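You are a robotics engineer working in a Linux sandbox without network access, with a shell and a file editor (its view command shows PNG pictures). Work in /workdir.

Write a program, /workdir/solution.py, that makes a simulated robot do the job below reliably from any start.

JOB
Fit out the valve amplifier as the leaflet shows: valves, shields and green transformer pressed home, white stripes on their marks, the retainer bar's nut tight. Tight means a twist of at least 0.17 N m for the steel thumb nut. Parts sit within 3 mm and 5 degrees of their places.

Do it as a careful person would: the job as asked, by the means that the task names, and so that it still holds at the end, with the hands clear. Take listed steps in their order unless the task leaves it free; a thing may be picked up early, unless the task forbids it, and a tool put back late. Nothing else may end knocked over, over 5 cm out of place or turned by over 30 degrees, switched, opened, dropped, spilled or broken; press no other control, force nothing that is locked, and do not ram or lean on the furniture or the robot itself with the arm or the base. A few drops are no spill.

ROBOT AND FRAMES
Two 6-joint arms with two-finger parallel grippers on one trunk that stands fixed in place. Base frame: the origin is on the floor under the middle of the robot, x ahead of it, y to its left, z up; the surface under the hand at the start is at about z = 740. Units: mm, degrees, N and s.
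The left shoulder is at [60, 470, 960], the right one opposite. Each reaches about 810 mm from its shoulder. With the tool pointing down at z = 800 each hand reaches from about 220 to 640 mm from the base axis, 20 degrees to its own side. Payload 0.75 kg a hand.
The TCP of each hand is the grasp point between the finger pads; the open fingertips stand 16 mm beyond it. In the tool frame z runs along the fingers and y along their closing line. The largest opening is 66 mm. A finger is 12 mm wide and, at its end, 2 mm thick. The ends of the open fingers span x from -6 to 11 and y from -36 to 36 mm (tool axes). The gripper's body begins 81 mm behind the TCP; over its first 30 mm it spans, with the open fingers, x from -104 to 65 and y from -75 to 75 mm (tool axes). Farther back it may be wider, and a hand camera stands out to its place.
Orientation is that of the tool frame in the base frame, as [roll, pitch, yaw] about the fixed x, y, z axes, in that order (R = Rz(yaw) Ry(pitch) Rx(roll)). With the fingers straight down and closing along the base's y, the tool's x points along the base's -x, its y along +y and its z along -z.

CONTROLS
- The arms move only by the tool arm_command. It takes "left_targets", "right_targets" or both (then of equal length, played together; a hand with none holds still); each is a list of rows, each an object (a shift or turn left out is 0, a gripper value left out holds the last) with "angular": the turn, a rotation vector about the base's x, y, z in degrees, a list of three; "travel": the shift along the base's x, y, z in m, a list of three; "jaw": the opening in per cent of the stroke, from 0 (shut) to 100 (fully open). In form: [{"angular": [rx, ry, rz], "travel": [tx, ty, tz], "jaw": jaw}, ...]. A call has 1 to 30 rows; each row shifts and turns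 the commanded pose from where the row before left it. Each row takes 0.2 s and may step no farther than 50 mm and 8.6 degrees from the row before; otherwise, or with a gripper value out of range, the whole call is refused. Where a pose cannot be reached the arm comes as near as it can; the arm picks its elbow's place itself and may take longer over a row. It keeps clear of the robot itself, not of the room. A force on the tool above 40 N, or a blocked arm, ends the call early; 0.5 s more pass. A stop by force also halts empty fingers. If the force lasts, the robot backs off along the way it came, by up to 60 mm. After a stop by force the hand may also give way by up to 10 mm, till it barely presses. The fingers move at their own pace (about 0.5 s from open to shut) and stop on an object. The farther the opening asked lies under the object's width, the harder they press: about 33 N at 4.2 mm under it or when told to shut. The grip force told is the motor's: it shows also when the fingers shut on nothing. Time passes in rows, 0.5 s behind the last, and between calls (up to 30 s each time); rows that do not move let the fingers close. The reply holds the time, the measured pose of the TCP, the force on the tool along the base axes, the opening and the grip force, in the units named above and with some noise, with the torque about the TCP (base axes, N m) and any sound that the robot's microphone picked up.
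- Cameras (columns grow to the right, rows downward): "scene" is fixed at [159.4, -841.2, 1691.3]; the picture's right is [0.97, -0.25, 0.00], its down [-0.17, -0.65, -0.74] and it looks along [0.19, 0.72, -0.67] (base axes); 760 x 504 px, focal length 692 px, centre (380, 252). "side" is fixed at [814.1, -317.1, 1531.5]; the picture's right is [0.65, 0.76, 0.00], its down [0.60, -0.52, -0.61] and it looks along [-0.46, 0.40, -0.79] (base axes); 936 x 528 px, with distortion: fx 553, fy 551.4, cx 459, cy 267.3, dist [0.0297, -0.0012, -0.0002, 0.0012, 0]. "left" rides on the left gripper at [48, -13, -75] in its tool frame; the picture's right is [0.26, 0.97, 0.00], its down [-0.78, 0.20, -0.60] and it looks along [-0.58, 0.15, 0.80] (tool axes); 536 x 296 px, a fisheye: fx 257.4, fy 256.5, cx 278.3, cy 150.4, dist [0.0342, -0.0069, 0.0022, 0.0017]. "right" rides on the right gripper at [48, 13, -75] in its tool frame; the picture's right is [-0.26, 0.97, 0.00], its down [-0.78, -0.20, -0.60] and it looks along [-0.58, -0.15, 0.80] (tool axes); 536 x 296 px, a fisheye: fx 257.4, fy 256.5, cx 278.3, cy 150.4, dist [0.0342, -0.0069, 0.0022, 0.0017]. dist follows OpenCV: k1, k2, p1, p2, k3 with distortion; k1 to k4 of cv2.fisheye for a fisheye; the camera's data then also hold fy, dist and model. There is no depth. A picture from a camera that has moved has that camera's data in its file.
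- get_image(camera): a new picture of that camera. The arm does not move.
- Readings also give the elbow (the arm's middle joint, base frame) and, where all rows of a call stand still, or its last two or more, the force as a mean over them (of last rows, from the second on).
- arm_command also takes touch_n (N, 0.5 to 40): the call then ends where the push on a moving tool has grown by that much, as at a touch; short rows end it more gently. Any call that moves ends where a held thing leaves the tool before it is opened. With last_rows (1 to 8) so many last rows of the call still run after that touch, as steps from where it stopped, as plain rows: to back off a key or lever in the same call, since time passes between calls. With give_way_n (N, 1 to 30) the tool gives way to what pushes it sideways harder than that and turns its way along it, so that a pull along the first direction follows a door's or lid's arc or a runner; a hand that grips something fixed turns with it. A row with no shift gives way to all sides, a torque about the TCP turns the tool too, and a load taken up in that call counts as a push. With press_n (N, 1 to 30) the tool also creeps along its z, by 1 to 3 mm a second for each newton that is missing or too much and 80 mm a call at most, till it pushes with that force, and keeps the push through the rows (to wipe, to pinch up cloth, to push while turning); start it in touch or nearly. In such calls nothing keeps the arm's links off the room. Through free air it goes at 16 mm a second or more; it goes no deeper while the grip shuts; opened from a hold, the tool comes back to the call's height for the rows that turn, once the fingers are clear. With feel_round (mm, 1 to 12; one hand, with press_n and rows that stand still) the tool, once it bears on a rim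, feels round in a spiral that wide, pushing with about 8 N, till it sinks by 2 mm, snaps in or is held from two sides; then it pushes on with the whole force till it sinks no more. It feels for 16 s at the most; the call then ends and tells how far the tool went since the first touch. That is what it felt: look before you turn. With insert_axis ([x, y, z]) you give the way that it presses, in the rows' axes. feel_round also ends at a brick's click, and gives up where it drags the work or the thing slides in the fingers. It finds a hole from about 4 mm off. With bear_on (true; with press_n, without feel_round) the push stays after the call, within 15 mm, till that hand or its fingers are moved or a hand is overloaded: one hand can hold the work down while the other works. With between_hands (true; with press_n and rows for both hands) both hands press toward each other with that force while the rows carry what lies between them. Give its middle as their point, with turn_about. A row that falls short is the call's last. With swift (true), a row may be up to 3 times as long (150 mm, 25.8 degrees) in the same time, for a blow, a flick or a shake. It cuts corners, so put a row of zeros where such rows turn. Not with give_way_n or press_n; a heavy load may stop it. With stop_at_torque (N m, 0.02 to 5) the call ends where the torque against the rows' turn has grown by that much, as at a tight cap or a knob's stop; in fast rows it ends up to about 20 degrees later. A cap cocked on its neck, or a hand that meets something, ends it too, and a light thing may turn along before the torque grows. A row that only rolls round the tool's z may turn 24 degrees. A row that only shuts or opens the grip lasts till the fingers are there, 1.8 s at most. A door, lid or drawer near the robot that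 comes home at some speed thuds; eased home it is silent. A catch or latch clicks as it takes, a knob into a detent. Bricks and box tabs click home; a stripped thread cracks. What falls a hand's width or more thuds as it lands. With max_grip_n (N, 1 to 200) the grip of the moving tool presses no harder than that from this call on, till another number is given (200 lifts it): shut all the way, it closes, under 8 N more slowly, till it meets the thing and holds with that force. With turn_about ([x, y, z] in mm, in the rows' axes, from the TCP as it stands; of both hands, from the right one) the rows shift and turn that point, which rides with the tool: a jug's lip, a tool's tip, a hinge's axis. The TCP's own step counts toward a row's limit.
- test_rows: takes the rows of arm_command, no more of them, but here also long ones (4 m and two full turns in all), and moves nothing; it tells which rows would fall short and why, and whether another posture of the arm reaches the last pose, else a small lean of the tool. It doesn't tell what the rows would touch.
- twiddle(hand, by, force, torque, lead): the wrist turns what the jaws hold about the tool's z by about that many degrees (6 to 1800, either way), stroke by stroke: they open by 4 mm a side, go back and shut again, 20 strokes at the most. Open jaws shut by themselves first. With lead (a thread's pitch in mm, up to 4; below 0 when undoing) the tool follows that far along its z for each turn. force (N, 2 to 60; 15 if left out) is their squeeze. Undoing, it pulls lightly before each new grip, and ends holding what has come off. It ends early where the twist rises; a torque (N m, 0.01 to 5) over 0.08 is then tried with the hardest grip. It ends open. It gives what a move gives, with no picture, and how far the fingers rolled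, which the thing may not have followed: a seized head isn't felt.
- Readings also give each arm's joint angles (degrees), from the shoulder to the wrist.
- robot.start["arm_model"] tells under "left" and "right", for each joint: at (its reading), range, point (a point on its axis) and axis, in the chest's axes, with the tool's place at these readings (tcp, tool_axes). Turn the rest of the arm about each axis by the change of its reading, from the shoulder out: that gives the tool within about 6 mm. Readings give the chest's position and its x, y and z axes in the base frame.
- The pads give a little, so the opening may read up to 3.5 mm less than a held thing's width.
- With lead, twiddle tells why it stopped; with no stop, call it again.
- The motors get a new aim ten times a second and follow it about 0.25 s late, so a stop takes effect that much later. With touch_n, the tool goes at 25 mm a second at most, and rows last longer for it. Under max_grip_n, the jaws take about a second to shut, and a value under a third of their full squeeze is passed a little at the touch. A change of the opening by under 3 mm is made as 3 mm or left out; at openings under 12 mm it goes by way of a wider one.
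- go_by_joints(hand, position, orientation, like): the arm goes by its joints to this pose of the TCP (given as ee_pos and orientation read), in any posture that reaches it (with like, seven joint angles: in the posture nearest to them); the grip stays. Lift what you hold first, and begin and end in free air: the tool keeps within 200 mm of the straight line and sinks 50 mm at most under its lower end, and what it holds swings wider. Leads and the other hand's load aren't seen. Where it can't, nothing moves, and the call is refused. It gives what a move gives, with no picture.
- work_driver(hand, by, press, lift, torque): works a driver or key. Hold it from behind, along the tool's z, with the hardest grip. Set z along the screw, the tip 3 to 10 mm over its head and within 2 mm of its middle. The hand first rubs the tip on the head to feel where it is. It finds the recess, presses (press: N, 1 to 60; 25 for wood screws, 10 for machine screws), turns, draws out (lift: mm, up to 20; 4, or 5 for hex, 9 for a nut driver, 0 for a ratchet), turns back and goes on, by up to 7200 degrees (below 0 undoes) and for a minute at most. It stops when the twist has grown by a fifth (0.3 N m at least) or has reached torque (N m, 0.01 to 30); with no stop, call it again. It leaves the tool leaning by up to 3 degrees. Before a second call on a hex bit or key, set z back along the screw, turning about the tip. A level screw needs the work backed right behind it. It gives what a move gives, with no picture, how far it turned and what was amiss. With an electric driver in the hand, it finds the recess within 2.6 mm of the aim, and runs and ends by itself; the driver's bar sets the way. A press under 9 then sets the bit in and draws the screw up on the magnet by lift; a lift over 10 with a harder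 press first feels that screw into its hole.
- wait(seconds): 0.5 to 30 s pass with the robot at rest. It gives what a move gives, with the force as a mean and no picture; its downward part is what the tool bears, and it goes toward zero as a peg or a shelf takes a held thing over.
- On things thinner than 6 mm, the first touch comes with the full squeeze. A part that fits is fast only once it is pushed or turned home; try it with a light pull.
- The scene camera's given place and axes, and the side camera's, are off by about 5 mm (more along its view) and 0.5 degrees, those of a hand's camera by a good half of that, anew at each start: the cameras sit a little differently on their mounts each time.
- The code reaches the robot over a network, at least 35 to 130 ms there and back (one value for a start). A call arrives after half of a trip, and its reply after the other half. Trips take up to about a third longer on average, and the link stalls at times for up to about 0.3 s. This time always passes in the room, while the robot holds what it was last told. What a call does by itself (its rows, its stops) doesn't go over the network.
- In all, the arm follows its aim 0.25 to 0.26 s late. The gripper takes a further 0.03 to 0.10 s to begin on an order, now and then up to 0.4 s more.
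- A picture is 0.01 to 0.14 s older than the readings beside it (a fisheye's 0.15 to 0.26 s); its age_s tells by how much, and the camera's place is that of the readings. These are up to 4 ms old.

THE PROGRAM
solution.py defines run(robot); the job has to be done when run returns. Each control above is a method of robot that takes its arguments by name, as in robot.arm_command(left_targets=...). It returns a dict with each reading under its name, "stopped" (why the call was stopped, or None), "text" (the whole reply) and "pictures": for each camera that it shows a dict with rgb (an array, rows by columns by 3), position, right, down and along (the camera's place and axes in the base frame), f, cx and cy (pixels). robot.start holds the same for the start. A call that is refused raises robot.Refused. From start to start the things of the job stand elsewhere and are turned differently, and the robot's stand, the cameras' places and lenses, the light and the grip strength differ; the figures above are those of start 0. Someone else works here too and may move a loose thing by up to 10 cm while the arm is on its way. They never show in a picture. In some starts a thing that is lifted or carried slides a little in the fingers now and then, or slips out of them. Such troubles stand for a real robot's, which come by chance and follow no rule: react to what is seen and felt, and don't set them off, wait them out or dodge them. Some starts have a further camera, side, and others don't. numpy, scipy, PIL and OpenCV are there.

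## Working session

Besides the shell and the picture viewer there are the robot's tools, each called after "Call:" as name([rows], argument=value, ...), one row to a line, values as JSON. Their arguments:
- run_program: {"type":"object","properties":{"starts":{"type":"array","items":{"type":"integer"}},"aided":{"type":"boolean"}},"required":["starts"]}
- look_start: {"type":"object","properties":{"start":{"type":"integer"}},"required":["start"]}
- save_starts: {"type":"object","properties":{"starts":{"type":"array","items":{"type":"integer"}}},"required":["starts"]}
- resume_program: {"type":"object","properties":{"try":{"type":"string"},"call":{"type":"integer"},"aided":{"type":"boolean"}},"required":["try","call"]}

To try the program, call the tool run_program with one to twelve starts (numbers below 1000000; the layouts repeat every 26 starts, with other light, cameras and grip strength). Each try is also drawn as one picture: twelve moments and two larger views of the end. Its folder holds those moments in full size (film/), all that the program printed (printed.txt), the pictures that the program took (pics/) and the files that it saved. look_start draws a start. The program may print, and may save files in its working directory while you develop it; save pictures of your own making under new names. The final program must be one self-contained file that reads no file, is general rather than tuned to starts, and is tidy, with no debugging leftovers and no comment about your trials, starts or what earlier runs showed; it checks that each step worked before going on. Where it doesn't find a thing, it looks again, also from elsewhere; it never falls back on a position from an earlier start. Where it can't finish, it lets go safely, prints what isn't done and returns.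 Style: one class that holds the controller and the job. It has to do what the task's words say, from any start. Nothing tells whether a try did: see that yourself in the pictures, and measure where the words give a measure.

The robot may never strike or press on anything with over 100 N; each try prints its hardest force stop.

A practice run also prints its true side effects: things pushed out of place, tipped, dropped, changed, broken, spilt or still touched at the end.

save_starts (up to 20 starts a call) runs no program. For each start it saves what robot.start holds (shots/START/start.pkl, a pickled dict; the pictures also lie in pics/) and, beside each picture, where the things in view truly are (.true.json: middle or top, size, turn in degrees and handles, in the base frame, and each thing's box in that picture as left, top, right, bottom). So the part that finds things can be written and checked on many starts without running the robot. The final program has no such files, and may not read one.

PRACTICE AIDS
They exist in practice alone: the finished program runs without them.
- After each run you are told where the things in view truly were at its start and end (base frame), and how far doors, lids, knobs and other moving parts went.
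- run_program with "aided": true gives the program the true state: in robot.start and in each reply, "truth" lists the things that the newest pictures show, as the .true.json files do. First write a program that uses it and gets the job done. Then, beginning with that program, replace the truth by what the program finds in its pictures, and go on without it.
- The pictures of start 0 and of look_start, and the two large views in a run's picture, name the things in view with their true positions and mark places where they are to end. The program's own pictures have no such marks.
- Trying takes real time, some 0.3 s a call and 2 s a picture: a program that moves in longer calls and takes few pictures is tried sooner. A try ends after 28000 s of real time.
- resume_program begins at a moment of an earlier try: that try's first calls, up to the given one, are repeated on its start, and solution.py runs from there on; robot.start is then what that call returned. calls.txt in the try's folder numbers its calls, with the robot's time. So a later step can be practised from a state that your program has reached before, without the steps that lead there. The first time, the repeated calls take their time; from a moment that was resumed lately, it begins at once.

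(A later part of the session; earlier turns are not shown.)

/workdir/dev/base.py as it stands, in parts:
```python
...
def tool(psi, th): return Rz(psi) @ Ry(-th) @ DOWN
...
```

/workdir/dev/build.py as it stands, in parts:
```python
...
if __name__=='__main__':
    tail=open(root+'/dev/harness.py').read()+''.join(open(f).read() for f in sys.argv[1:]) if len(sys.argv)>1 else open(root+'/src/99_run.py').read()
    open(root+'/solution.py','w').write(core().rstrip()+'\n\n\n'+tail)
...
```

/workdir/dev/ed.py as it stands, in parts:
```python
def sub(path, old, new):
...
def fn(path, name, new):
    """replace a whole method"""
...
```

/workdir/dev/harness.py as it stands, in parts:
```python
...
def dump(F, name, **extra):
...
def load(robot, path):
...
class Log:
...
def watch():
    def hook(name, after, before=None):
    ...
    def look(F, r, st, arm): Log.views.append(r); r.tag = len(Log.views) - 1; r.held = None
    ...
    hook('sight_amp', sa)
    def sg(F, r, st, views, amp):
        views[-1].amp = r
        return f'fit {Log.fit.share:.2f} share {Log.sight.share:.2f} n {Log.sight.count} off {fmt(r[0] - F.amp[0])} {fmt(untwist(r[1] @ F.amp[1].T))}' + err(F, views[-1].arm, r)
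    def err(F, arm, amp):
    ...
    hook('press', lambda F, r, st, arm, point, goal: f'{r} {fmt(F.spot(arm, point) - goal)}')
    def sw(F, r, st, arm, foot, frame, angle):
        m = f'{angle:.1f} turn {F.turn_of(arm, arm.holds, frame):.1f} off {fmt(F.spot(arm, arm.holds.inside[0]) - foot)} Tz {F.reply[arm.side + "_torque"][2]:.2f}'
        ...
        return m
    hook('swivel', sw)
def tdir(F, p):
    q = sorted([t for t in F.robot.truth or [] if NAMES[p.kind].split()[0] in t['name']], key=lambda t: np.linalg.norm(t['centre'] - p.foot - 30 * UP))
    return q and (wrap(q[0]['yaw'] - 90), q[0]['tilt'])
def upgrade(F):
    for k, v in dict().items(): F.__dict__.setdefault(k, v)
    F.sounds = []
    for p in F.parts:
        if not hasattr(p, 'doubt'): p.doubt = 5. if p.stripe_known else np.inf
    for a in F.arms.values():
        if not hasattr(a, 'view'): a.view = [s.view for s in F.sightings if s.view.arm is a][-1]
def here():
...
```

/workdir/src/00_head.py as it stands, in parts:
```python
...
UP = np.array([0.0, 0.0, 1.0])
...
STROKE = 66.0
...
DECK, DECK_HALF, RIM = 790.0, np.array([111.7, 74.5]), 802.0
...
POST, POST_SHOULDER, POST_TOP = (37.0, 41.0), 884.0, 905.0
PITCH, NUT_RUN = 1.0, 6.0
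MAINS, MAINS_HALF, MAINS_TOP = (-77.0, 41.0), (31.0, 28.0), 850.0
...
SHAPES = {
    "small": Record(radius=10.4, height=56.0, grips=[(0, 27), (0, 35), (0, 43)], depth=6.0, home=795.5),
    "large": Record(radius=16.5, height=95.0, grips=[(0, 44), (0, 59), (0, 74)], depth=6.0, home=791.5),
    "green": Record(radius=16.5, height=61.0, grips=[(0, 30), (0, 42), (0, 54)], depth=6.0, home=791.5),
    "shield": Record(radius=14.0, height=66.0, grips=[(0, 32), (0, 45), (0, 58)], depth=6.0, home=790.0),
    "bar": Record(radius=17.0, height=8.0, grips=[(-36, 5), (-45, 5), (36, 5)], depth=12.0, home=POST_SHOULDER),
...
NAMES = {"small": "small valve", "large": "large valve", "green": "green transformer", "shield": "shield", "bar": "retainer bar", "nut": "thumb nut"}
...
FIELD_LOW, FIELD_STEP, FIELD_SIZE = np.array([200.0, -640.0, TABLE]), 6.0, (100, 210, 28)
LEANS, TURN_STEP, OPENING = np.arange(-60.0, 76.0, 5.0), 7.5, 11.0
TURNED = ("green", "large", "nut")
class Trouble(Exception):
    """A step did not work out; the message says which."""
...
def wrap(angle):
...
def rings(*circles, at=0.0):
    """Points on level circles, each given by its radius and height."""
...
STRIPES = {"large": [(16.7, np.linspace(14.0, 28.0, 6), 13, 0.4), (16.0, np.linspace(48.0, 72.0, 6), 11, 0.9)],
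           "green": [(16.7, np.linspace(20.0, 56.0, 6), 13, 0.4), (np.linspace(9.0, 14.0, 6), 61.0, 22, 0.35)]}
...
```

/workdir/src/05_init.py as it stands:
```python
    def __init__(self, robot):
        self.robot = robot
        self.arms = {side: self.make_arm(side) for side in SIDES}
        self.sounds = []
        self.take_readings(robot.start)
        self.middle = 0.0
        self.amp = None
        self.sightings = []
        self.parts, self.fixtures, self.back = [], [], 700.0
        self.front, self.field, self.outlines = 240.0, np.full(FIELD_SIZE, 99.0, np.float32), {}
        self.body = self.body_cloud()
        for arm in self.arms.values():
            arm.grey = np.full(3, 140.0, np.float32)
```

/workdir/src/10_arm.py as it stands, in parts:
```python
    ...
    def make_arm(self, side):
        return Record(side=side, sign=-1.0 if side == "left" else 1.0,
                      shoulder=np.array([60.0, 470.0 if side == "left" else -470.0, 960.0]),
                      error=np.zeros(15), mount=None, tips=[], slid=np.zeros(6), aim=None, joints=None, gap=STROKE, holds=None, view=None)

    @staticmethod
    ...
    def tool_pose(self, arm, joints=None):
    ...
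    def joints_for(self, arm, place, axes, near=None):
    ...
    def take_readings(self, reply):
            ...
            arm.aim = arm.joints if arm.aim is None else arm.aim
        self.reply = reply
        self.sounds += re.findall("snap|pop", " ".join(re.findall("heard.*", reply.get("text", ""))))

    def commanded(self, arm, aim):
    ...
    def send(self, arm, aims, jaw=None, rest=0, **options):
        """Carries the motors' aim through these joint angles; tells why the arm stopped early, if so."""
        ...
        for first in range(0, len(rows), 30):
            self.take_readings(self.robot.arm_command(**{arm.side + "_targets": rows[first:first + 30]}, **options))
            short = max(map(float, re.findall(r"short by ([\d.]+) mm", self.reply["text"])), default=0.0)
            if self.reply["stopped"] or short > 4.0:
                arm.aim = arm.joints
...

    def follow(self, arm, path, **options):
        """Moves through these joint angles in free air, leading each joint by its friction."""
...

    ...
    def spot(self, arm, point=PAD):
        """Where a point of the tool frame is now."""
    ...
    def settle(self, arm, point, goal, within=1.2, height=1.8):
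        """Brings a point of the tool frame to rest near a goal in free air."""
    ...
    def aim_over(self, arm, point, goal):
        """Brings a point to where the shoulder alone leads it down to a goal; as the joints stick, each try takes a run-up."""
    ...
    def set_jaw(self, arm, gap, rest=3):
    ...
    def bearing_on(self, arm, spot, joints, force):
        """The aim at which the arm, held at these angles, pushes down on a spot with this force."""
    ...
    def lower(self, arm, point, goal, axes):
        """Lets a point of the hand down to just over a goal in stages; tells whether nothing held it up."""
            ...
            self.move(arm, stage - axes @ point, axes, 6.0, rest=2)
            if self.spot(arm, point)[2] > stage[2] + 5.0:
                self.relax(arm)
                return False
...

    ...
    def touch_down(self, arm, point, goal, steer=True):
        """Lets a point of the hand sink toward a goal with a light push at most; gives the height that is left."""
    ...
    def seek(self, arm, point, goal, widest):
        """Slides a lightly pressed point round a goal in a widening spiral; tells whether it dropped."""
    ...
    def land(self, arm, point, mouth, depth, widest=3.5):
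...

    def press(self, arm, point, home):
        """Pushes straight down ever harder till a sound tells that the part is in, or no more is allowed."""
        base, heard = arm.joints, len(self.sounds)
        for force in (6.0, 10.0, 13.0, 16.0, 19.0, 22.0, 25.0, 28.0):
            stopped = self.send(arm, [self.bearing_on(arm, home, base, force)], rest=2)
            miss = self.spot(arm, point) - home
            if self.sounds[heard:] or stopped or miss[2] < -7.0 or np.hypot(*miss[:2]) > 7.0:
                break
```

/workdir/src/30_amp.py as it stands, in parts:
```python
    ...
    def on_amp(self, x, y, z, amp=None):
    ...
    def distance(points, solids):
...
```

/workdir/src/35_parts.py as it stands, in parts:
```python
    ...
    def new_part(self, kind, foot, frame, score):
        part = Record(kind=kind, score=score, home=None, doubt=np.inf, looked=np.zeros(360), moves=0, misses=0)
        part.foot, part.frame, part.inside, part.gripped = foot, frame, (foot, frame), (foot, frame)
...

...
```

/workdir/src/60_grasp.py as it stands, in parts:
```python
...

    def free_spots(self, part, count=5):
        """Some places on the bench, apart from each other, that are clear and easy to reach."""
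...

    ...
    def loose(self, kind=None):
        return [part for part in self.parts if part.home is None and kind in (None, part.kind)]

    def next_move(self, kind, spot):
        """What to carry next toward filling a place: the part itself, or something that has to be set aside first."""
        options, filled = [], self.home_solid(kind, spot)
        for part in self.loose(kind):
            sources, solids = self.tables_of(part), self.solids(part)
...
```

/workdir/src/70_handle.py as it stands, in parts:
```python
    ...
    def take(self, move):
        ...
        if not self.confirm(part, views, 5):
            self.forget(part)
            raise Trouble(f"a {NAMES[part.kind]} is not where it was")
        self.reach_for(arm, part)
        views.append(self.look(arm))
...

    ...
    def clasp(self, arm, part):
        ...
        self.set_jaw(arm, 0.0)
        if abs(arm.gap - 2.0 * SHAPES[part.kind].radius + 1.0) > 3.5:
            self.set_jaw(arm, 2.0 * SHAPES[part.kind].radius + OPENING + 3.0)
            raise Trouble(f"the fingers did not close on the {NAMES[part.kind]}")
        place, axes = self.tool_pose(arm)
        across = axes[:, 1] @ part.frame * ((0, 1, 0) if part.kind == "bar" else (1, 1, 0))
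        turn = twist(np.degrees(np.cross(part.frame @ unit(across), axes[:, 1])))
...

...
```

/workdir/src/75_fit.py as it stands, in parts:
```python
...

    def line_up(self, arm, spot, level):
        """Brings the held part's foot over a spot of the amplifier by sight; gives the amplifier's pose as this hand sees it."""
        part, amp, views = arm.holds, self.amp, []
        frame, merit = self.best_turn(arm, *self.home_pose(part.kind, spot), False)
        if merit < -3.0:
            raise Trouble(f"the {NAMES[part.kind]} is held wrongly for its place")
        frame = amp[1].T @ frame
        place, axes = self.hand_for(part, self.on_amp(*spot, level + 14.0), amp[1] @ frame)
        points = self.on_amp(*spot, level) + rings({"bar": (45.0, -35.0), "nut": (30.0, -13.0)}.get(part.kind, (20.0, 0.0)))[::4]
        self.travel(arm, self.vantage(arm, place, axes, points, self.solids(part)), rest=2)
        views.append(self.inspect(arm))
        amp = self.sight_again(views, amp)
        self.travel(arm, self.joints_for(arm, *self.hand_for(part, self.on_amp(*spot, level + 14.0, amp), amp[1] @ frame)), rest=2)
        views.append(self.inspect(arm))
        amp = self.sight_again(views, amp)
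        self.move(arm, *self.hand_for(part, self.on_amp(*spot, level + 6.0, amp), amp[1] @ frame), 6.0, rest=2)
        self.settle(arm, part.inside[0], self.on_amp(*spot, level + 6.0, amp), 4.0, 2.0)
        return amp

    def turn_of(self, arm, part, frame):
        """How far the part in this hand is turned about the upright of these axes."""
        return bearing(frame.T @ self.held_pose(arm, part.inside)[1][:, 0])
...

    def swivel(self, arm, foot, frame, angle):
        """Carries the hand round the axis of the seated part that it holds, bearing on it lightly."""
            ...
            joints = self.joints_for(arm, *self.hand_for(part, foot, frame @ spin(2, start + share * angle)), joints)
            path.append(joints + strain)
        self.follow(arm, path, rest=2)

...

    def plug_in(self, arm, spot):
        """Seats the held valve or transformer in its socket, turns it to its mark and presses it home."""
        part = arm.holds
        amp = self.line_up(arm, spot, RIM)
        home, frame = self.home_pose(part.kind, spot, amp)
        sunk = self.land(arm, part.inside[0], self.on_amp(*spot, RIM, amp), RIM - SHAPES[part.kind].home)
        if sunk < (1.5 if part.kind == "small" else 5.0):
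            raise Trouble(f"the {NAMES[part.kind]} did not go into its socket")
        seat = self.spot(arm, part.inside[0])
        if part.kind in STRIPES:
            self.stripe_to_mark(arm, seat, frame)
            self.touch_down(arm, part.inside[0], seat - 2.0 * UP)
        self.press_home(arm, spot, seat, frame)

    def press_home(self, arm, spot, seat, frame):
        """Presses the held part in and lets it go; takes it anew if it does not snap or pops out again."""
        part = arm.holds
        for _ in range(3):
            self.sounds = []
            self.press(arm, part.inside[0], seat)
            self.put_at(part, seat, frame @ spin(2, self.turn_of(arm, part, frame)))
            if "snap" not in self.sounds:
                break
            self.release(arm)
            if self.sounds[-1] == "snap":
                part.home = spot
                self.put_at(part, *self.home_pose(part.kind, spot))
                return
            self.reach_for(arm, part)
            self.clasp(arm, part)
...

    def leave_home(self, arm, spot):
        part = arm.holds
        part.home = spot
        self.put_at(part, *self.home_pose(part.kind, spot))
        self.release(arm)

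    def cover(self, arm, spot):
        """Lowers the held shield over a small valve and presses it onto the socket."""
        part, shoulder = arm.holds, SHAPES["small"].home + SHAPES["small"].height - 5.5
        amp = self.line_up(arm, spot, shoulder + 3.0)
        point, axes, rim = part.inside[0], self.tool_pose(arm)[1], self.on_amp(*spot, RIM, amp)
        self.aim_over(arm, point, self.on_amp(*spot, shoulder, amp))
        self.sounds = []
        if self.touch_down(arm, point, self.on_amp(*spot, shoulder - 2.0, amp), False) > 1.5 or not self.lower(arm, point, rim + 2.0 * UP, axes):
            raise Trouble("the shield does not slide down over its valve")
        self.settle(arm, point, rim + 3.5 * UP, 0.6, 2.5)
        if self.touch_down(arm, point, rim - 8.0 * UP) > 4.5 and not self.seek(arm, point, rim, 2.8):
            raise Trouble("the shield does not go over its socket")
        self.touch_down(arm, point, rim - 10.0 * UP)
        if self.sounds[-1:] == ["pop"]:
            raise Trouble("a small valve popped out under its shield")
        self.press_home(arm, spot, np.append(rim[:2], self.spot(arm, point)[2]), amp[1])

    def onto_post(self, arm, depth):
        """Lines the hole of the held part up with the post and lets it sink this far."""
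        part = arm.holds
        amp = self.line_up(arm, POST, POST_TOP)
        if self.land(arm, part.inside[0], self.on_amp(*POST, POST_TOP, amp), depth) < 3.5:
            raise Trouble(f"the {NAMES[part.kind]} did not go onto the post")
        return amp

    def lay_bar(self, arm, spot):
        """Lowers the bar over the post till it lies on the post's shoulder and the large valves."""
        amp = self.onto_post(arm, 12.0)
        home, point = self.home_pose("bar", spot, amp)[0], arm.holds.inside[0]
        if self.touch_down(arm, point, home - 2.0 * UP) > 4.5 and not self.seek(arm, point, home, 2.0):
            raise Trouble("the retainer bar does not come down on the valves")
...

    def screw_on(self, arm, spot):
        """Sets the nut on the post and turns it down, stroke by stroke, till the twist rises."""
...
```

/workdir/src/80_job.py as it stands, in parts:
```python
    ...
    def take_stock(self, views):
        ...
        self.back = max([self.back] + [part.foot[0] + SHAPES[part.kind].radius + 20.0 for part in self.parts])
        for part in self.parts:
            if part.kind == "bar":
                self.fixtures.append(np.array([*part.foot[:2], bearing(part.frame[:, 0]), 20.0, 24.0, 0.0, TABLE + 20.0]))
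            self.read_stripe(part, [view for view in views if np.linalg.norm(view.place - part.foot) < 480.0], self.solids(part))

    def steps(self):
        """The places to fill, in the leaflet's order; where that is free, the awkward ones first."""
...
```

```bash
cd /workdir/dev; export PYTHONPATH=$PYTHONPATH:.; sed -n 184,236p ../runs/037_start0/printed.txt | cut -c1-200; python3 tr3.py '037*/m10' 486 507;  python3 tr3.py '037*/m11' 520 542
```

```text
  #425 next_move(0) ==== shield (26.0, -41.0): shield at [338.,199.,740.] left merit 8.9 lean 15 head -110 h 45 aside None t 671
  #430 confirm(0) v0 score 1.06 moved [-1.,-1.,-2.4] z 737.2 tilt [-0.3,-0.9]
  #436 confirm(0) v1 score 1.04 moved [0.5,1.4,1.7] z 738.9 tilt [-0.5,-1.3]
  #437 settle(1) MISS [-0.8,1.,-0.9]
  #440 inspect(1) v2 share 0.87/0.87 change [0.1,-0.7,0.7,-0.5,0.2] gap 27.8
  #442 inspect(1) v3 share 0.89/0.87 change [-0.1,-0.1,0.5,-0.5,0.1] gap 27.8
  #442 sight_again(0) share 0.60 n 36 off [0.3,0.3,-0.2] [-0.4,0.1,-0.1] | true-est (tool x,y,z) [-2.2,0.6,1.2] tilt 1 est [0.3,-0.1]
  #444 inspect(1) v4 share 0.91/0.91 change [-0.1,-0.3,0.3,-0.9,0.1] gap 27.8
  #444 sight_again(0) share 0.63 n 74 off [0.1,0.2,-0.4] [-0.1,-0.,-0.1] | true-est (tool x,y,z) [-2.2,0.5,1.4] tilt 1 est [-0.2,0.6]
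  #449 aim_over(4) [0.3,-0.1,3.3]
  #450 touch_down(1) [-2.,1.2,0.1]
  #452 touch_down(2) [-0.4,0.2,-5.9]
  #458 touch_down(3) [1.7,-1.4,7.8]
  #461 seek(3) True [-0.1,0.2,-6.4]
  #462 touch_down(1) [0.4,-0.6,-0.8]
   HEARD 465 ['heard: snap']
  #466 press(4) True [-0.1,-0.7,-4.4]
dump m9 call 469 t 738.1
  #469 next_move(0) ==== shield (-26.0, -41.0): shield at [321.,137.,739.] left merit 9.3 lean 15 head -67 h 32 aside None t 738
  #472 confirm(0) v0 score 0.78 moved [1.9,-2.8,-3.9] z 735.4 tilt [-0.,0.1]
  #478 confirm(0) v1 score 0.83 moved [-1.,2.7,2.7] z 738.1 tilt [-0.1,-0.8]
  #483 inspect(1) v2 share 0.85/0.87 change [0.1,-0.7,1.1,0.3,0.1] gap 27.8
  #485 inspect(1) v3 share 0.75/0.74 change [0.,-0.6,0.9,0.1,0.2] gap 27.8
  #485 sight_again(0) share 0.67 n 26 off [-0.4,1.,0.] [-0.1,-0.2,0.3] | true-est (tool x,y,z) [-3.3,-0.3,0.5] tilt 1 est [-0.1,0.3]
  #487 inspect(1) v4 share 0.85/0.85 change [-0.,-0.7,0.9,-0.1,0.3] gap 27.8
  #487 sight_again(0) share 0.76 n 66 off [-0.5,0.5,-0.3] [-0.1,-0.3,0.1] | true-est (tool x,y,z) [-2.7,-1.2,0.6] tilt 1 est [0.,0.5]
  #493 aim_over(5) [0.7,-0.7,6.5]
  #496 touch_down(3) [-1.4,-0.1,-2.7]
   HEARD 497 ['heard: pop']
  #497 touch_down(1) [-0.7,1.,-5.3]
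   HEARD 498 ['heard: snap']
  #502 touch_down(3) [0.3,-0.4,-3.1]
  #502 touch_down(0) [0.3,-0.4,-1.1]
  #504 press(2) True [0.4,-0.7,-2.4]
dump m10 call 507 t 793.2
  #507 next_move(0) ==== shield (-78.0, -41.0): shield at [305.,83.,739.] left merit 9.4 lean 15 head 9 h 32 aside None t 793
  #510 confirm(0) v0 score 1.04 moved [1.8,1.1,-3.3] z 735.7 tilt [0.8,0.3]
  #516 confirm(0) v1 score 0.69 moved [0.,-0.1,-0.5] z 735.2 tilt [1.2,0.5]
  #520 inspect(1) v2 share 0.38/0.83 change [-0.,0.1,-0.5,1.4,-0.1] gap 27.8 SLIP [-0.7,0.4,-2.7]
  #522 inspect(1) v3 share 0.79/0.79 change [-0.1,-0.6,0.3,0.5,-0.1] gap 27.8
  #522 sight_again(0) share 0.63 n 26 off [0.1,0.2,-0.1] [0.,0.,0.2] | true-est (tool x,y,z) [-2.8,-0.6,1.] tilt 1 est [-0.1,-0.2]
  #524 inspect(1) v4 share 0.77/0.77 change [-0.1,-0.6,0.2,0.7,-0.] gap 27.8
  #524 sight_again(0) share 0.60 n 35 off [0.2,0.4,0.4] [-0.2,-0.3,0.2] | true-est (tool x,y,z) [-2.9,-1.1,1.] tilt 1 est [0.3,-0.]
  #527 aim_over(2) [0.6,-1.5,6.9]
  #529 touch_down(2) [-1.3,0.4,0.1]
   HEARD 530 ['heard: pop']
  #530 touch_down(1) [-0.3,0.3,-4.7]
   HEARD 531 ['heard: snap']
   HEARD 534 ['heard: pop']
  #537 touch_down(3) [0.1,0.1,-1.7]
  #537 touch_down(0) [0.1,0.1,0.3]
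  #539 press(2) True [-0.2,0.6,-1.2]
dump m11 call 542 t 843.8
520 image [('large v', 840.0, 0), ('large v', 840.0, 0), ('small v', 824.0, 0), ('small v', 824.0, 0), ('small v', 824.0, 0), ('green t', 824.0, 0), ('valve s', 824.0, 0), ('valve s', 823.0, 0)]Traceback (most recent call last):
  File "/workdir/dev/tr3.py", line 9, in <module>
    F.take_readings(r); P,A=F.tool_pose(arm); rows=kw.get(arm.side+'_targets',[]); f=lambda v,n=1:' '.join(f'%5.{n}f'%x for x in v)
    ~~~~~~~~~~~~~~~^^^
  File "/tmp/core_7263.py", line 228, in take_readings
    self.sounds += re.findall("snap|pop", " ".join(re.findall("heard.*", reply.get("text", ""))))
TypeError: can only concatenate str (not "list") to str
Traceback (most recent call last):
  File "/workdir/dev/tr3.py", line 9, in <module>
    F.take_readings(r); P,A=F.tool_pose(arm); rows=kw.get(arm.side+'_targets',[]); f=lambda v,n=1:' '.join(f'%5.{n}f'%x for x in v)
    ~~~~~~~~~~~~~~~^^^
  File "/tmp/core_7266.py", line 228, in take_readings
    self.sounds += re.findall("snap|pop", " ".join(re.findall("heard.*", reply.get("text", ""))))
TypeError: can only concatenate str (not "list") to str
```

```bash
cd /workdir/dev; export PYTHONPATH=$PYTHONPATH:.; tail -8 ../src/10_arm.py; cp -r ../src /tmp/src_ctx_a; cat > /tmp/ed1.py <<'EOF'
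from ed import *
sub('src/05_init.py', '''        self.sounds = []
        self.take_readings(robot.start)
        self.middle = 0.0
        self.amp = None
        self.sightings = []
        self.parts, self.fixtures, self.back = [], [], 700.0
        self.front, self.field, self.outlines = 240.0, np.full(FIELD_SIZE, 99.0, np.float32), {}
        self.body = self.body_cloud()
        for arm in self.arms.values():
            arm.grey = np.full(3, 140.0, np.float32)
''', '''        self.body, self.outlines = self.body_cloud(), {}
        self.amp, self.sightings = None, []
        self.middle, self.front, self.back = 0.0, 240.0, 700.0
        self.parts, self.fixtures, self.field = [], [], np.full(FIELD_SIZE, 99.0, np.float32)
        self.lost, self.sounds = [], []
        self.take_readings(robot.start)
''')
sub('src/10_arm.py', '''        return Record(side=side, sign=-1.0 if side == "left" else 1.0,
                      shoulder=np.array([60.0, 470.0 if side == "left" else -470.0, 960.0]),
                      error=np.zeros(15), mount=None, tips=[], slid=np.zeros(6), aim=None, joints=None, gap=STROKE, holds=None, view=None)
''', '''        sign = -1.0 if side == "left" else 1.0
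        return Record(side=side, sign=sign, shoulder=np.array([60.0, -470.0 * sign, 960.0]), error=np.zeros(15), mount=None, tips=[],
                      joints=None, aim=None, slid=np.zeros(6), gap=STROKE, holds=None, view=None, amp=None, grey=np.full(3, 140.0, np.float32))
''')
sub('src/10_arm.py', '''        self.reply = reply
        self.sounds += re.findall("snap|pop", " ".join(re.findall("heard.*", reply.get("text", ""))))
''', '''        self.reply = reply
''')
sub('src/10_arm.py', '''**options))
            short =''', '''**options))
            self.listen(arm)
            short =''')
sub('src/10_arm.py', '''    def follow(self, arm, path, **options):''', '''    def listen(self, arm):
        """Notes the sounds of the last call; a pop casts doubt on the fitted parts that are near the hand."""
        heard = re.findall("snap|pop", " ".join(re.findall("heard.*", self.reply["text"])))
        self.sounds += heard
        if "pop" in heard:
            place, axes = self.tool_pose(arm)
            hand = place + np.vstack([self.finger_cloud(arm.gap), self.body, *([arm.holds.cloud] if arm.holds else [])]) @ axes.T
            gaps = [(self.distance(hand, [part.solid]).min(), part) for part in self.parts if part.home and part.kind not in ("bar", "nut")]
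            self.suspect([part for gap, part in sorted(gaps, key=lambda entry: entry[0]) if gap < 14.0 and not self.cover_of(part)])

    @staticmethod
    def suspect(parts):
        """Has the first of these parts pressed again; the others follow if it turns out to be still in."""
        if parts:
            parts[0].home, parts[0].others = None, parts[1:]

    def cover_of(self, part):
        """The shield that stands over a small valve, if any."""
        return next((other for other in self.parts if other.kind == "shield" and part.kind == "small" and part.seat and other.seat == part.seat), None)

    def follow(self, arm, path, **options):''')
sub('src/10_arm.py', '''            if self.spot(arm, point)[2] > stage[2] + 5.0:
''', '''            if self.spot(arm, point)[2] > stage[2] + 5.0 and self.touch_down(arm, point, stage + 3.0 * UP) > 2.0:
''')
fn('src/10_arm.py', 'press', '''
    def press(self, arm, point, home):
        """Pushes straight down ever harder, till there is a sound or no more is allowed; tells whether it snapped."""
        base, self.sounds = arm.joints, []
        for force in (6.0, 10.0, 13.0, 16.0, 19.0, 22.0, 25.0, 28.0):
            stopped = self.send(arm, [self.bearing_on(arm, home, base, force)], rest=2)
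            miss = self.spot(arm, point) - home
            if self.sounds or stopped or miss[2] < -7.0 or np.hypot(*miss[:2]) > 7.0:
                break
        return "snap" in self.sounds
''')
sub('src/35_parts.py', '''score=score, home=None, doubt=np.inf, looked=np.zeros(360), moves=0, misses=0)''',
 '''score=score, seat=None, home=None, others=None, doubt=np.inf, looked=np.zeros(360), moves=0, misses=0, turned=0.0)''')
sub('src/60_grasp.py', '''if part.home is None and kind in (None, part.kind)]''', '''if part.seat is None and kind in (None, part.kind)]''')
sub('src/60_grasp.py', '''        options, filled = [], self.home_solid(kind, spot)
''', '''        for part in self.parts:
            if part.kind == kind and part.seat == spot:
                shield = self.cover_of(part)
                return self.move_aside(shield, self.tables_of(shield)) if shield else self.grip_in_place(part)
        options, filled = [], self.home_solid(kind, spot)
''')
sub('src/60_grasp.py', '''    def free_spots(self''', '''    def grip_in_place(self, part):
        tables = self.tables_of(part)
        for table in tables if part.kind in TURNED else ():
            table.merit = self.with_leeway(table.merit)
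        return self.best_move(part, tables, tables)

    def free_spots(self''')

fn('src/70_handle.py', 'forget', '''
    def forget(self, part, place):
        self.parts = [other for other in self.parts if other is not part]
        self.lost.append(place)
''')
fn('src/70_handle.py', 'take', '''
    def locate(self, part, views):
        """Corrects the pose of a part that is about to be taken; a seated one goes with the amplifier."""
        if part.seat:
            self.sight_again(views)
            self.put_at(part, np.append(self.on_amp(*part.seat, DECK, views[0].arm.amp)[:2], part.foot[2]), part.frame)
        elif not self.confirm(part, views, 5 * (len(views) == 1)) and len(views) == 1:
            self.forget(part, part.foot)
            raise Trouble(f"a {NAMES[part.kind]} is not where it was")

    def take(self, move):
        """Finds a part again from close by and grips it."""
        part, arm = move.part, move.arm
        part.inside = part.planned = ((part.foot - move.place) @ move.axes, move.axes.T @ part.frame)
        self.set_jaw(arm, self.opening_for(arm, part, move.place, move.axes), 1)
        points = part.foot + self.cloud_of(part.kind) @ part.frame.T
        self.travel(arm, self.vantage(arm, np.append(move.place[:2], part.solid[6] + 28.0), move.axes, points, self.solids(part)), rest=2)
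        views, arm.amp = [self.look(arm)], self.amp
        self.locate(part, views)
        self.reach_for(arm, part)
        views.append(self.look(arm))
        self.locate(part, views)
        self.read_stripe(part, views, self.solids(part))
        self.clasp(arm, part)

    def lift(self, arm):
        """Lifts the held part off whatever it stands on or in."""
        part = arm.holds
        height = self.tool_pose(arm)[0][2] + (70.0 if part.seat and part.kind == "shield" else 35.0)
        part.seat = part.home = part.others = None
        self.move(arm, *self.raised(arm, arm.joints, height, 602.0), 10.0, rest=1)
        self.inspect(arm)
''')
sub('src/70_handle.py', '''            self.forget(part)
            self.last_seen = view.tool[0]
''', '''            self.forget(part, view.tool[0])
''')
sub('src/70_handle.py', '''        if abs(arm.gap - 2.0 * SHAPES[part.kind].radius + 1.0) > 3.5:
            self.set_jaw(arm, 2.0 * SHAPES[part.kind].radius + OPENING + 3.0)
''', '''        if abs(arm.gap - 2.0 * SHAPES[part.kind].radius + 1.0) > 3.5:
            if arm.gap < 5.0 and not part.seat:
                self.forget(part, part.foot)
            self.set_jaw(arm, 2.0 * SHAPES[part.kind].radius + OPENING + 3.0)
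''')

fn('src/75_fit.py', 'sight_again', '''
    def sight_again(self, views):
        """Corrects the amplifier's pose as this hand sees it; once the bar is on, that tells best where the post is."""
        arm, views = views[0].arm, [self.past_load(view) for view in views]
        sighting = self.sight_amp(views, arm.amp, (3.0, 0.7), (7, 3, 2, 1.5))
        if self.filled("bar", POST):
            foot, frame = self.home_pose("bar", POST, sighting.amp if len(views) == 1 else arm.amp)
            fit = self.fit(views, "bar", foot, frame, (5.0, 5.0, 3.0, 1.0, 1.0, 8.0) if len(views) == 1 else (2.0, 2.0, 1.0, 1.0, 1.0, 8.0), (7, 3, 2))
            if fit.share > 0.45:
                arm.amp = (fit.foot - sighting.amp[1] @ np.append(POST, POST_SHOULDER - DECK), sighting.amp[1])
                return
        if sighting.share > 0.45:
            arm.amp = sighting.amp
        elif len(views) == 1:
            self.lost.append(None)
            raise Trouble("the amplifier is not where it was")
''')
fn('src/75_fit.py', 'line_up', '''
    def line_up(self, arm, spot, level):
        """Brings the held part's foot over a spot of the amplifier by sight."""
        part, arm.amp = arm.holds, self.amp
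        frame, merit = self.best_turn(arm, *self.home_pose(part.kind, spot), False)
        if merit < -3.0:
            raise Trouble(f"the {NAMES[part.kind]} is held wrongly for its place")
        frame = arm.amp[1].T @ frame

        def over(height):
            return self.hand_for(part, self.on_amp(*spot, level + height, arm.amp), arm.amp[1] @ frame)

        points = self.on_amp(*spot, level) + rings({"bar": (45.0, -35.0), "nut": (30.0, -13.0)}.get(part.kind, (20.0, 0.0)))[::4]
        self.travel(arm, self.vantage(arm, *over(14.0), points, self.solids(part)), rest=2)
        views = [self.inspect(arm)]
        self.sight_again(views)
        self.travel(arm, self.joints_for(arm, *over(14.0)), rest=2)
        self.sight_again(views + [self.inspect(arm)])
        self.move(arm, *over(6.0), 6.0, rest=2)
        self.settle(arm, part.inside[0], self.on_amp(*spot, level + 6.0, arm.amp), 4.0, 2.0)
''')
sub('src/75_fit.py', 'def swivel(self, arm, foot, frame, angle):', 'def swivel(self, arm, foot, frame, angle, **options):')
sub('src/75_fit.py', '''            path.append(joints + strain)
        self.follow(arm, path, rest=2)''', '''            path.append(joints + strain)
        self.follow(arm, path, rest=2, **options)''')
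fn('src/75_fit.py', 'plug_in', '''
    def plug_in(self, arm, spot):
        """Seats the held valve or transformer in its socket, turns it to its mark and presses it home."""
        part = arm.holds
        if not part.seat:
            self.line_up(arm, spot, RIM)
            sunk = self.land(arm, part.inside[0], self.on_amp(*spot, RIM, arm.amp), RIM - SHAPES[part.kind].home)
            if sunk < (1.5 if part.kind == "small" else 5.0):
                raise Trouble(f"the {NAMES[part.kind]} did not go into its socket")
            part.seat = spot
        foot = self.spot(arm, part.inside[0])
        if part.kind in STRIPES and part.others is None:
            self.stripe_to_mark(arm, foot, self.home_pose(part.kind, spot, arm.amp)[1])
        self.touch_down(arm, part.inside[0], foot - 2.0 * UP)
        self.press_home(arm, foot)
''')
fn('src/75_fit.py', 'press_home', '''
    def press_home(self, arm, foot):
        """Presses the seated part till it snaps in; one that was in before and only doubted need not snap."""
        part = arm.holds
        if not self.press(arm, part.inside[0], foot):
            if part.others is None:
                raise Trouble(f"the {NAMES[part.kind]} did not snap in")
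            self.suspect(part.others)
        self.leave_home(arm, part.seat)
''')
fn('src/75_fit.py', 'leave_home', '''
    def leave_home(self, arm, spot):
        part = arm.holds
        part.seat, part.home, part.others = spot, spot, None
        self.put_at(part, *self.home_pose(part.kind, spot))
        self.release(arm)
''')
fn('src/75_fit.py', 'cover', '''
    def cover(self, arm, spot):
        """Lowers the held shield over a small valve and presses it onto the socket."""
        part, shoulder = arm.holds, SHAPES["small"].home + SHAPES["small"].height - 5.5
        if not part.seat:
            self.line_up(arm, spot, shoulder + 3.0)
            point, axes, rim = part.inside[0], self.tool_pose(arm)[1], self.on_amp(*spot, RIM, arm.amp)
            self.aim_over(arm, point, self.on_amp(*spot, shoulder, arm.amp))
            if self.touch_down(arm, point, self.on_amp(*spot, shoulder - 2.0, arm.amp), False) > 1.5 or not self.lower(arm, point, rim + 2.0 * UP, axes):
                raise Trouble("the shield does not slide down over its valve")
            self.settle(arm, point, rim + 3.5 * UP, 0.6, 2.5)
            if self.touch_down(arm, point, rim - 8.0 * UP) > 4.5 and not self.seek(arm, point, rim, 2.8):
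                raise Trouble("the shield does not go over its socket")
            self.touch_down(arm, point, rim - 10.0 * UP)
            if not self.filled("small", spot):
                raise Trouble("a small valve popped out under its shield")
            part.seat = spot
        self.press_home(arm, self.spot(arm, part.inside[0]))
''')
fn('src/75_fit.py', 'onto_post', '''
    def onto_post(self, arm, depth):
        """Lines the hole of the held part up with the post and lets it sink this far."""
        part = arm.holds
        self.line_up(arm, POST, POST_TOP)
        if self.land(arm, part.inside[0], self.on_amp(*POST, POST_TOP, arm.amp), depth) < 3.5:
            raise Trouble(f"the {NAMES[part.kind]} did not go onto the post")
''')
sub('src/75_fit.py', '''        amp = self.onto_post(arm, 12.0)
        home, point = self.home_pose("bar", spot, amp)[0], arm.holds.inside[0]
''', '''        self.onto_post(arm, 12.0)
        home, point = self.home_pose("bar", spot, arm.amp)[0], arm.holds.inside[0]
''')
fn('src/75_fit.py', 'screw_on', '''
    def stroke(self, arm, foot, frame, angle):
        """Turns the nut by a stroke; tells whether the twist stopped it."""
        try:
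            self.swivel(arm, foot, frame, angle, stop_at_torque=TIGHT)
        except Trouble:
            if "torque" not in (self.reply["stopped"] or ""):
                raise
            return True
        return False

    def screw_on(self, arm, spot):
        """Sets the nut on the post and turns it down, stroke by stroke, till the twist stops it twice running."""
        part = arm.holds
        if not part.seat:
            self.onto_post(arm, 9.0)
            part.seat = spot
        foot, frame, stops = self.spot(arm, part.inside[0]), arm.amp[1], 0
        while part.turned < 2.0 * 360.0 * NUT_RUN / PITCH:
            low, high = self.free_turns(arm, part, foot, frame)
            if high - low < 12.0:
                raise Trouble("there is no room to turn the thumb nut")
            if low > -20.0:
                self.regrip(arm, foot, frame, min(high, 150.0 + low))
                low -= min(high, 150.0 + low)
            stops = stops + 1 if self.stroke(arm, foot, frame, low) else 0
            if stops == 2:
                self.leave_home(arm, spot)
                return
            part.turned -= low
            foot = foot + UP * PITCH * low / 360.0 * (part.turned < 360.0 * NUT_RUN / PITCH)
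        raise Trouble("the thumb nut does not get tight")
''')
sub('src/00_head.py', 'PITCH, NUT_RUN = 1.0, 6.0', 'PITCH, NUT_RUN, TIGHT = 1.0, 6.0, 0.28')
fn('src/80_job.py', 'advance', '''
    def filled(self, kind, spot):
        return any(part.kind == kind and part.home == spot for part in self.parts)

    def advance(self, kind, spot):
        """Carries one part: to its place, or out of harm's way."""
        arm = next((arm for arm in self.arms.values() if arm.holds), None)
        if arm is None:
            move = self.next_move(kind, spot)
            if move.merit < -3.0:
                raise Trouble(f"neither hand can take the {NAMES[kind]} to its place")
            arm = move.arm
            move.part.misses += 1
            self.take(move)
            if move.aside or not move.part.seat:
                self.lift(arm)
            if move.aside:
                move.part.misses -= 1
                return self.set_down(arm, *move.aside)
        return {"shield": self.cover, "bar": self.lay_bar, "nut": self.screw_on}.get(kind, self.plug_in)(arm, spot)
''')
EOF
python3 /tmp/ed1.py && python3 - <<'EOF'
from ed import *
sub('dev/harness.py', '''    def sg(F, r, st, views, amp):
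        views[-1].amp = r
''', '''    def sg(F, r, st, views):
        r = views[-1].amp = views[-1].arm.amp
''')
sub('dev/harness.py', 'def sw(F, r, st, arm, foot, frame, angle):', 'def sw(F, r, st, arm, foot, frame, angle, **k):')
sub('dev/harness.py', '''        if not hasattr(p, 'doubt'): p.doubt = 5. if p.stripe_known else np.inf
''', '''        if not hasattr(p, 'doubt'): p.doubt = 5. if p.stripe_known else np.inf
        for k, v in dict(seat=p.home, others=None, turned=0.).items(): p.__dict__.setdefault(k, v)
''')
sub('dev/harness.py', "for k, v in dict().items(): F.__dict__.setdefault(k, v)", "for k, v in dict(lost=[]).items(): F.__dict__.setdefault(k, v)")
sub('dev/harness.py', "    hook('swivel', sw)\n", """    hook('swivel', sw)
    hook('stroke', lambda F, r, st, arm, foot, frame, angle: r and f'STOP {F.reply["stopped"]} turned {wrap(F.turn_of(arm, arm.holds, frame) - st):.0f} ' + sw(F, r, st, arm, foot, frame, angle), lambda F, arm, foot, frame, angle: F.turn_of(arm, arm.holds, frame))
""")
EOF
cat > e17.py <<'EOF'
def checkpoint(robot):
    import glob, re
    t = robot.start['t']; best = None
    for p in sorted(glob.glob(f'/workdir/runs/*_start{here()}/printed.txt'), reverse=True):
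        for name, call, tt in re.findall(r'dump (\S+) call (\d+) t (\S+)', open(p).read()):
            if abs(float(tt) - t) < .051: return load(robot, os.path.dirname(p) + f'/{name}.pkl')
def run(robot):
    watch()
    F, d = checkpoint(robot); upgrade(F); steps = d.get('steps'); del d
    nut = [p for p in F.parts if p.kind == 'nut'][0]; nut.seat = POST; nut.turned = 1400.
    try:
        F.rise(F.arms['left'], 950)
        F.advance('nut', POST)
    except Exception:
        traceback.print_exc()
    dump(F, f'm1', views=Log.views, steps=steps)
    F.retire(F.arms['left'])
EOF
python3 build.py e17.py
```

```text
    def press(self, arm, point, home):
        """Pushes straight down ever harder till a sound tells that the part is in, or no more is allowed."""
        base, heard = arm.joints, len(self.sounds)
        for force in (6.0, 10.0, 13.0, 16.0, 19.0, 22.0, 25.0, 28.0):
            stopped = self.send(arm, [self.bearing_on(arm, home, base, force)], rest=2)
            miss = self.spot(arm, point) - home
            if self.sounds[heard:] or stopped or miss[2] < -7.0 or np.hypot(*miss[:2]) > 7.0:
                break
```

Call:
resume_program(try="042_start0", call=810, aided=true)

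```text
start 0: the program ran to its end; ended at 1435 s after 115 calls; force stops 1, the hardest at 40 N; side effects: none; picture: runs/043_start0/film.png
truly, at the start (base frame, mm): valve amplifier middle [461.0, 57.0, 822.0], turned -93.0 degrees; retainer bar middle [317.0, -125.0, 756.0], turned -80.0 degrees; large valve middle [610.0, -66.0, 787.0], turned -35.0 degrees; large valve middle [622.0, -154.0, 787.0], turned 85.0 degrees; small valve middle [604.0, -13.0, 768.0], turned -164.0 degrees; small valve middle [271.0, -24.0, 768.0], turned -52.0 degrees; small valve middle [561.0, -206.0, 768.0], turned 65.0 degrees; green transformer middle [393.0, -161.0, 781.0], turned -65.0 degrees; valve shield middle [309.0, 85.0, 773.0], turned 87.0 degrees; valve shield middle [326.0, 140.0, 773.0], turned -177.0 degrees; valve shield middle [342.0, 202.0, 773.0], turned 31.0 degrees; steel thumb nut middle [263.0, 230.0, 747.0], turned -92.0 degrees; orange block middle [410.0, 263.0, 765.0], turned -94.0 degrees; short cream block middle [330.0, 263.0, 752.0], turned -90.0 degrees; wooden rest middle [317.0, -125.0, 746.0], turned 10.0 degrees; teal block middle [410.0, 337.0, 777.0], turned -98.0 degrees
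truly, at the end (base frame, mm): valve amplifier middle [461.0, 57.0, 822.0], turned -93.0 degrees; retainer bar middle [499.0, 19.0, 888.0], turned -93.0 degrees; large valve middle [497.0, -19.0, 840.0], turned -91.0 degrees; large valve middle [501.0, 55.0, 840.0], turned -94.0 degrees; small valve middle [418.0, 33.0, 824.0], turned 151.0 degrees; green transformer middle [415.0, -20.0, 824.0], turned -94.0 degrees; valve shield middle [423.0, 137.0, 824.0], turned 22.0 degrees; valve shield middle [421.0, 85.0, 824.0], turned 163.0 degrees; valve shield middle [418.0, 33.0, 823.0], turned 73.0 degrees; steel thumb nut middle [499.0, 18.0, 899.0], turned -31.0 degrees; teal block middle [410.0, 337.0, 777.0], turned -98.0 degrees; tall brown block middle [490.0, 337.0, 790.0], turned -97.0 degrees; short cream block middle [330.0, 337.0, 752.0], turned -97.0 degrees; dowelled board middle [480.0, 480.0, 755.0], turned -90.0 degrees; teal block middle [410.0, 623.0, 777.0], turned -89.0 degrees; orange block middle [410.0, 263.0, 765.0], turned -94.0 degrees
regrip(9) 100 gap 24.0
  #835 swivel(2) -100.0 turn 145.8 off [1.,-0.2,0.1] Tz 0.19 valve amp [461.,57.,822.] -93.0 retainer  [498.,19.,888.] -93.0 steel thu [499.,18.,900.] -62.0 large [840.0, 840.0]
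  #846 regrip(11) 100 gap 24.5
  #848 swivel(2) -104.0 turn 42.2 off [1.1,-0.3,0.4] Tz 0.23 valve amp [461.,57.,822.] -93.0 retainer  [498.,19.,888.] -93.0 steel thu [499.,18.,900.] -167.0 large [840.0, 840.0]
  #859 regrip(11) 104 gap 22.8
  #861 swivel(2) -104.0 turn -61.1 off [0.8,-0.8,0.3] Tz 0.27 valve amp [461.,57.,822.] -93.0 retainer  [498.,19.,888.] -93.0 steel thu [499.,18.,900.] 83.0 large [840.0, 840.0]
  #870 regrip(9) 104 gap 24.2
  #872 swivel(2) -104.0 turn -164.4 off [0.9,0.3,0.3] Tz 0.24 valve amp [461.,57.,822.] -93.0 retainer  [499.,19.,888.] -92.0 steel thu [499.,18.,900.] -19.0 large [840.0, 840.0]
  #881 settle(1) MISS [-1.4,0.1,-2.]
  #882 regrip(10) 104 gap 24.5
  #884 swivel(2) -104.0 turn 91.9 off [1.,-0.2,0.3] Tz 0.24 valve amp [461.,57.,822.] -93.0 retainer  [499.,19.,888.] -92.0 steel thu [499.,18.,899.] -115.0 large [840.0, 840.0]
  #893 regrip(9) 104 gap 24.0
  #895 swivel(2) -104.0 turn -11.1 off [1.1,1.5,0.1] Tz 0.25 valve amp [461.,57.,822.] -93.0 retainer  [499.,19.,888.] -92.0 steel thu [499.,18.,899.] 131.0 large [840.0, 840.0]
  #904 regrip(9) 100 gap 23.8
  #906 swivel(2) -100.0 turn -110.7 off [1.3,0.7,0.1] Tz 0.20 valve amp [461.,57.,822.] -93.0 retainer  [499.,19.,888.] -92.0 steel thu [499.,18.,899.] 38.0 large [840.0, 840.0]
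  #914 settle(2) MISS [-1.,1.4,-2.7]
  #916 regrip(10) 100 gap 24.0
  swivel raised: the left arm was stopped: stopped in row 14 (left hand): the torque grew by the amount asked; the commanded pose is now the measured one
  #918 stroke(2) STOP stopped in row 14 (left hand): the torque grew by the amount asked; the commanded pose is now the measured one turned -77 -100.0 turn 172.4 off [0.2,1.5,0.1] Tz -0.27 valve amp [461.,57.,822.] -93.0 retainer  [499.,19.,888.] -93.0 steel thu [499.,18.,899.] -27.0 large [840.0, 840.0]
  swivel raised: the left arm was stopped: stopped in row 3 (left hand): the torque grew by the amount asked; the commanded pose is now the measured one
  #920 stroke(2) STOP stopped in row 3 (left hand): the torque grew by the amount asked; the commanded pose is now the measured one turned -3 -20.0 turn 169.2 off [0.5,1.,0.1] Tz -0.38 valve amp [461.,57.,822.] -93.0 retainer  [499.,19.,888.] -93.0 steel thu [499.,18.,899.] -31.0 large [840.0, 840.0]
dump m1 call 923 t 1430.5
```

```bash
cd /workdir/dev; export PYTHONPATH=$PYTHONPATH:.; head -12 ../runs/043_start0/printed.txt | cut -c1-250; python3 tr3.py '043*/m1' 811 823; python3 tr3.py '043*/m1' 904 925; ls ../runs/043_start0; grep -n -i "force" ../runs/043_start0/calls.txt | head
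```

```text
  #811 next_move(0) ==== nut (37.0, 41.0): nut at [495.,15.,894.] left merit 6.1 lean 30 head -59 h 16 aside None t 1245
  #814 sight_again(0) fit 0.66 share 0.05 n 1 off [0.2,0.1,-1.9] [-0.,-0.,-0.]
  #818 sight_again(0) fit 0.50 share 0.65 n 13 off [-0.3,0.8,-1.2] [0.,0.3,0.2]
  #824 swivel(2) -36.0 turn -114.5 off [0.9,-0.,0.3] Tz 0.19 valve amp [461.,57.,822.] -93.0 retainer  [498.,19.,888.] -93.0 steel thu [499.,18.,901.] 38.0 large [840.0, 840.0]
  #833 regrip(9) 100 gap 24.0
  #835 swivel(2) -100.0 turn 145.8 off [1.,-0.2,0.1] Tz 0.19 valve amp [461.,57.,822.] -93.0 retainer  [498.,19.,888.] -93.0 steel thu [499.,18.,900.] -62.0 large [840.0, 840.0]
  #846 regrip(11) 100 gap 24.5
  #848 swivel(2) -104.0 turn 42.2 off [1.1,-0.3,0.4] Tz 0.23 valve amp [461.,57.,822.] -93.0 retainer  [498.,19.,888.] -93.0 steel thu [499.,18.,900.] -167.0 large [840.0, 840.0]
  #859 regrip(11) 104 gap 22.8
  #861 swivel(2) -104.0 turn -61.1 off [0.8,-0.8,0.3] Tz 0.27 valve amp [461.,57.,822.] -93.0 retainer  [498.,19.,888.] -93.0 steel thu [499.,18.,900.] 83.0 large [840.0, 840.0]
  #870 regrip(9) 104 gap 24.2
  #872 swivel(2) -104.0 turn -164.4 off [0.9,0.3,0.3] Tz 0.24 valve amp [461.,57.,822.] -93.0 retainer  [499.,19.,888.] -92.0 steel thu [499.,18.,900.] -19.0 large [840.0, 840.0]
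calls.txt
film
film.png
m1.pkl
pics
printed.txt
solution.pyTraceback (most recent call last):
  File "/workdir/dev/tr3.py", line 3, in <module>
    kind,foot,frame=V[-1].held; P,A=V[-1].tool; pt=(foot-P)@A; ax=A.T@frame[:,2]
    ^^^^^^^^^^^^^^^
TypeError: cannot unpack non-iterable NoneType object
Traceback (most recent call last):
  File "/workdir/dev/tr3.py", line 3, in <module>
    kind,foot,frame=V[-1].held; P,A=V[-1].tool; pt=(foot-P)@A; ax=A.T@frame[:,2]
    ^^^^^^^^^^^^^^^
TypeError: cannot unpack non-iterable NoneType object
```

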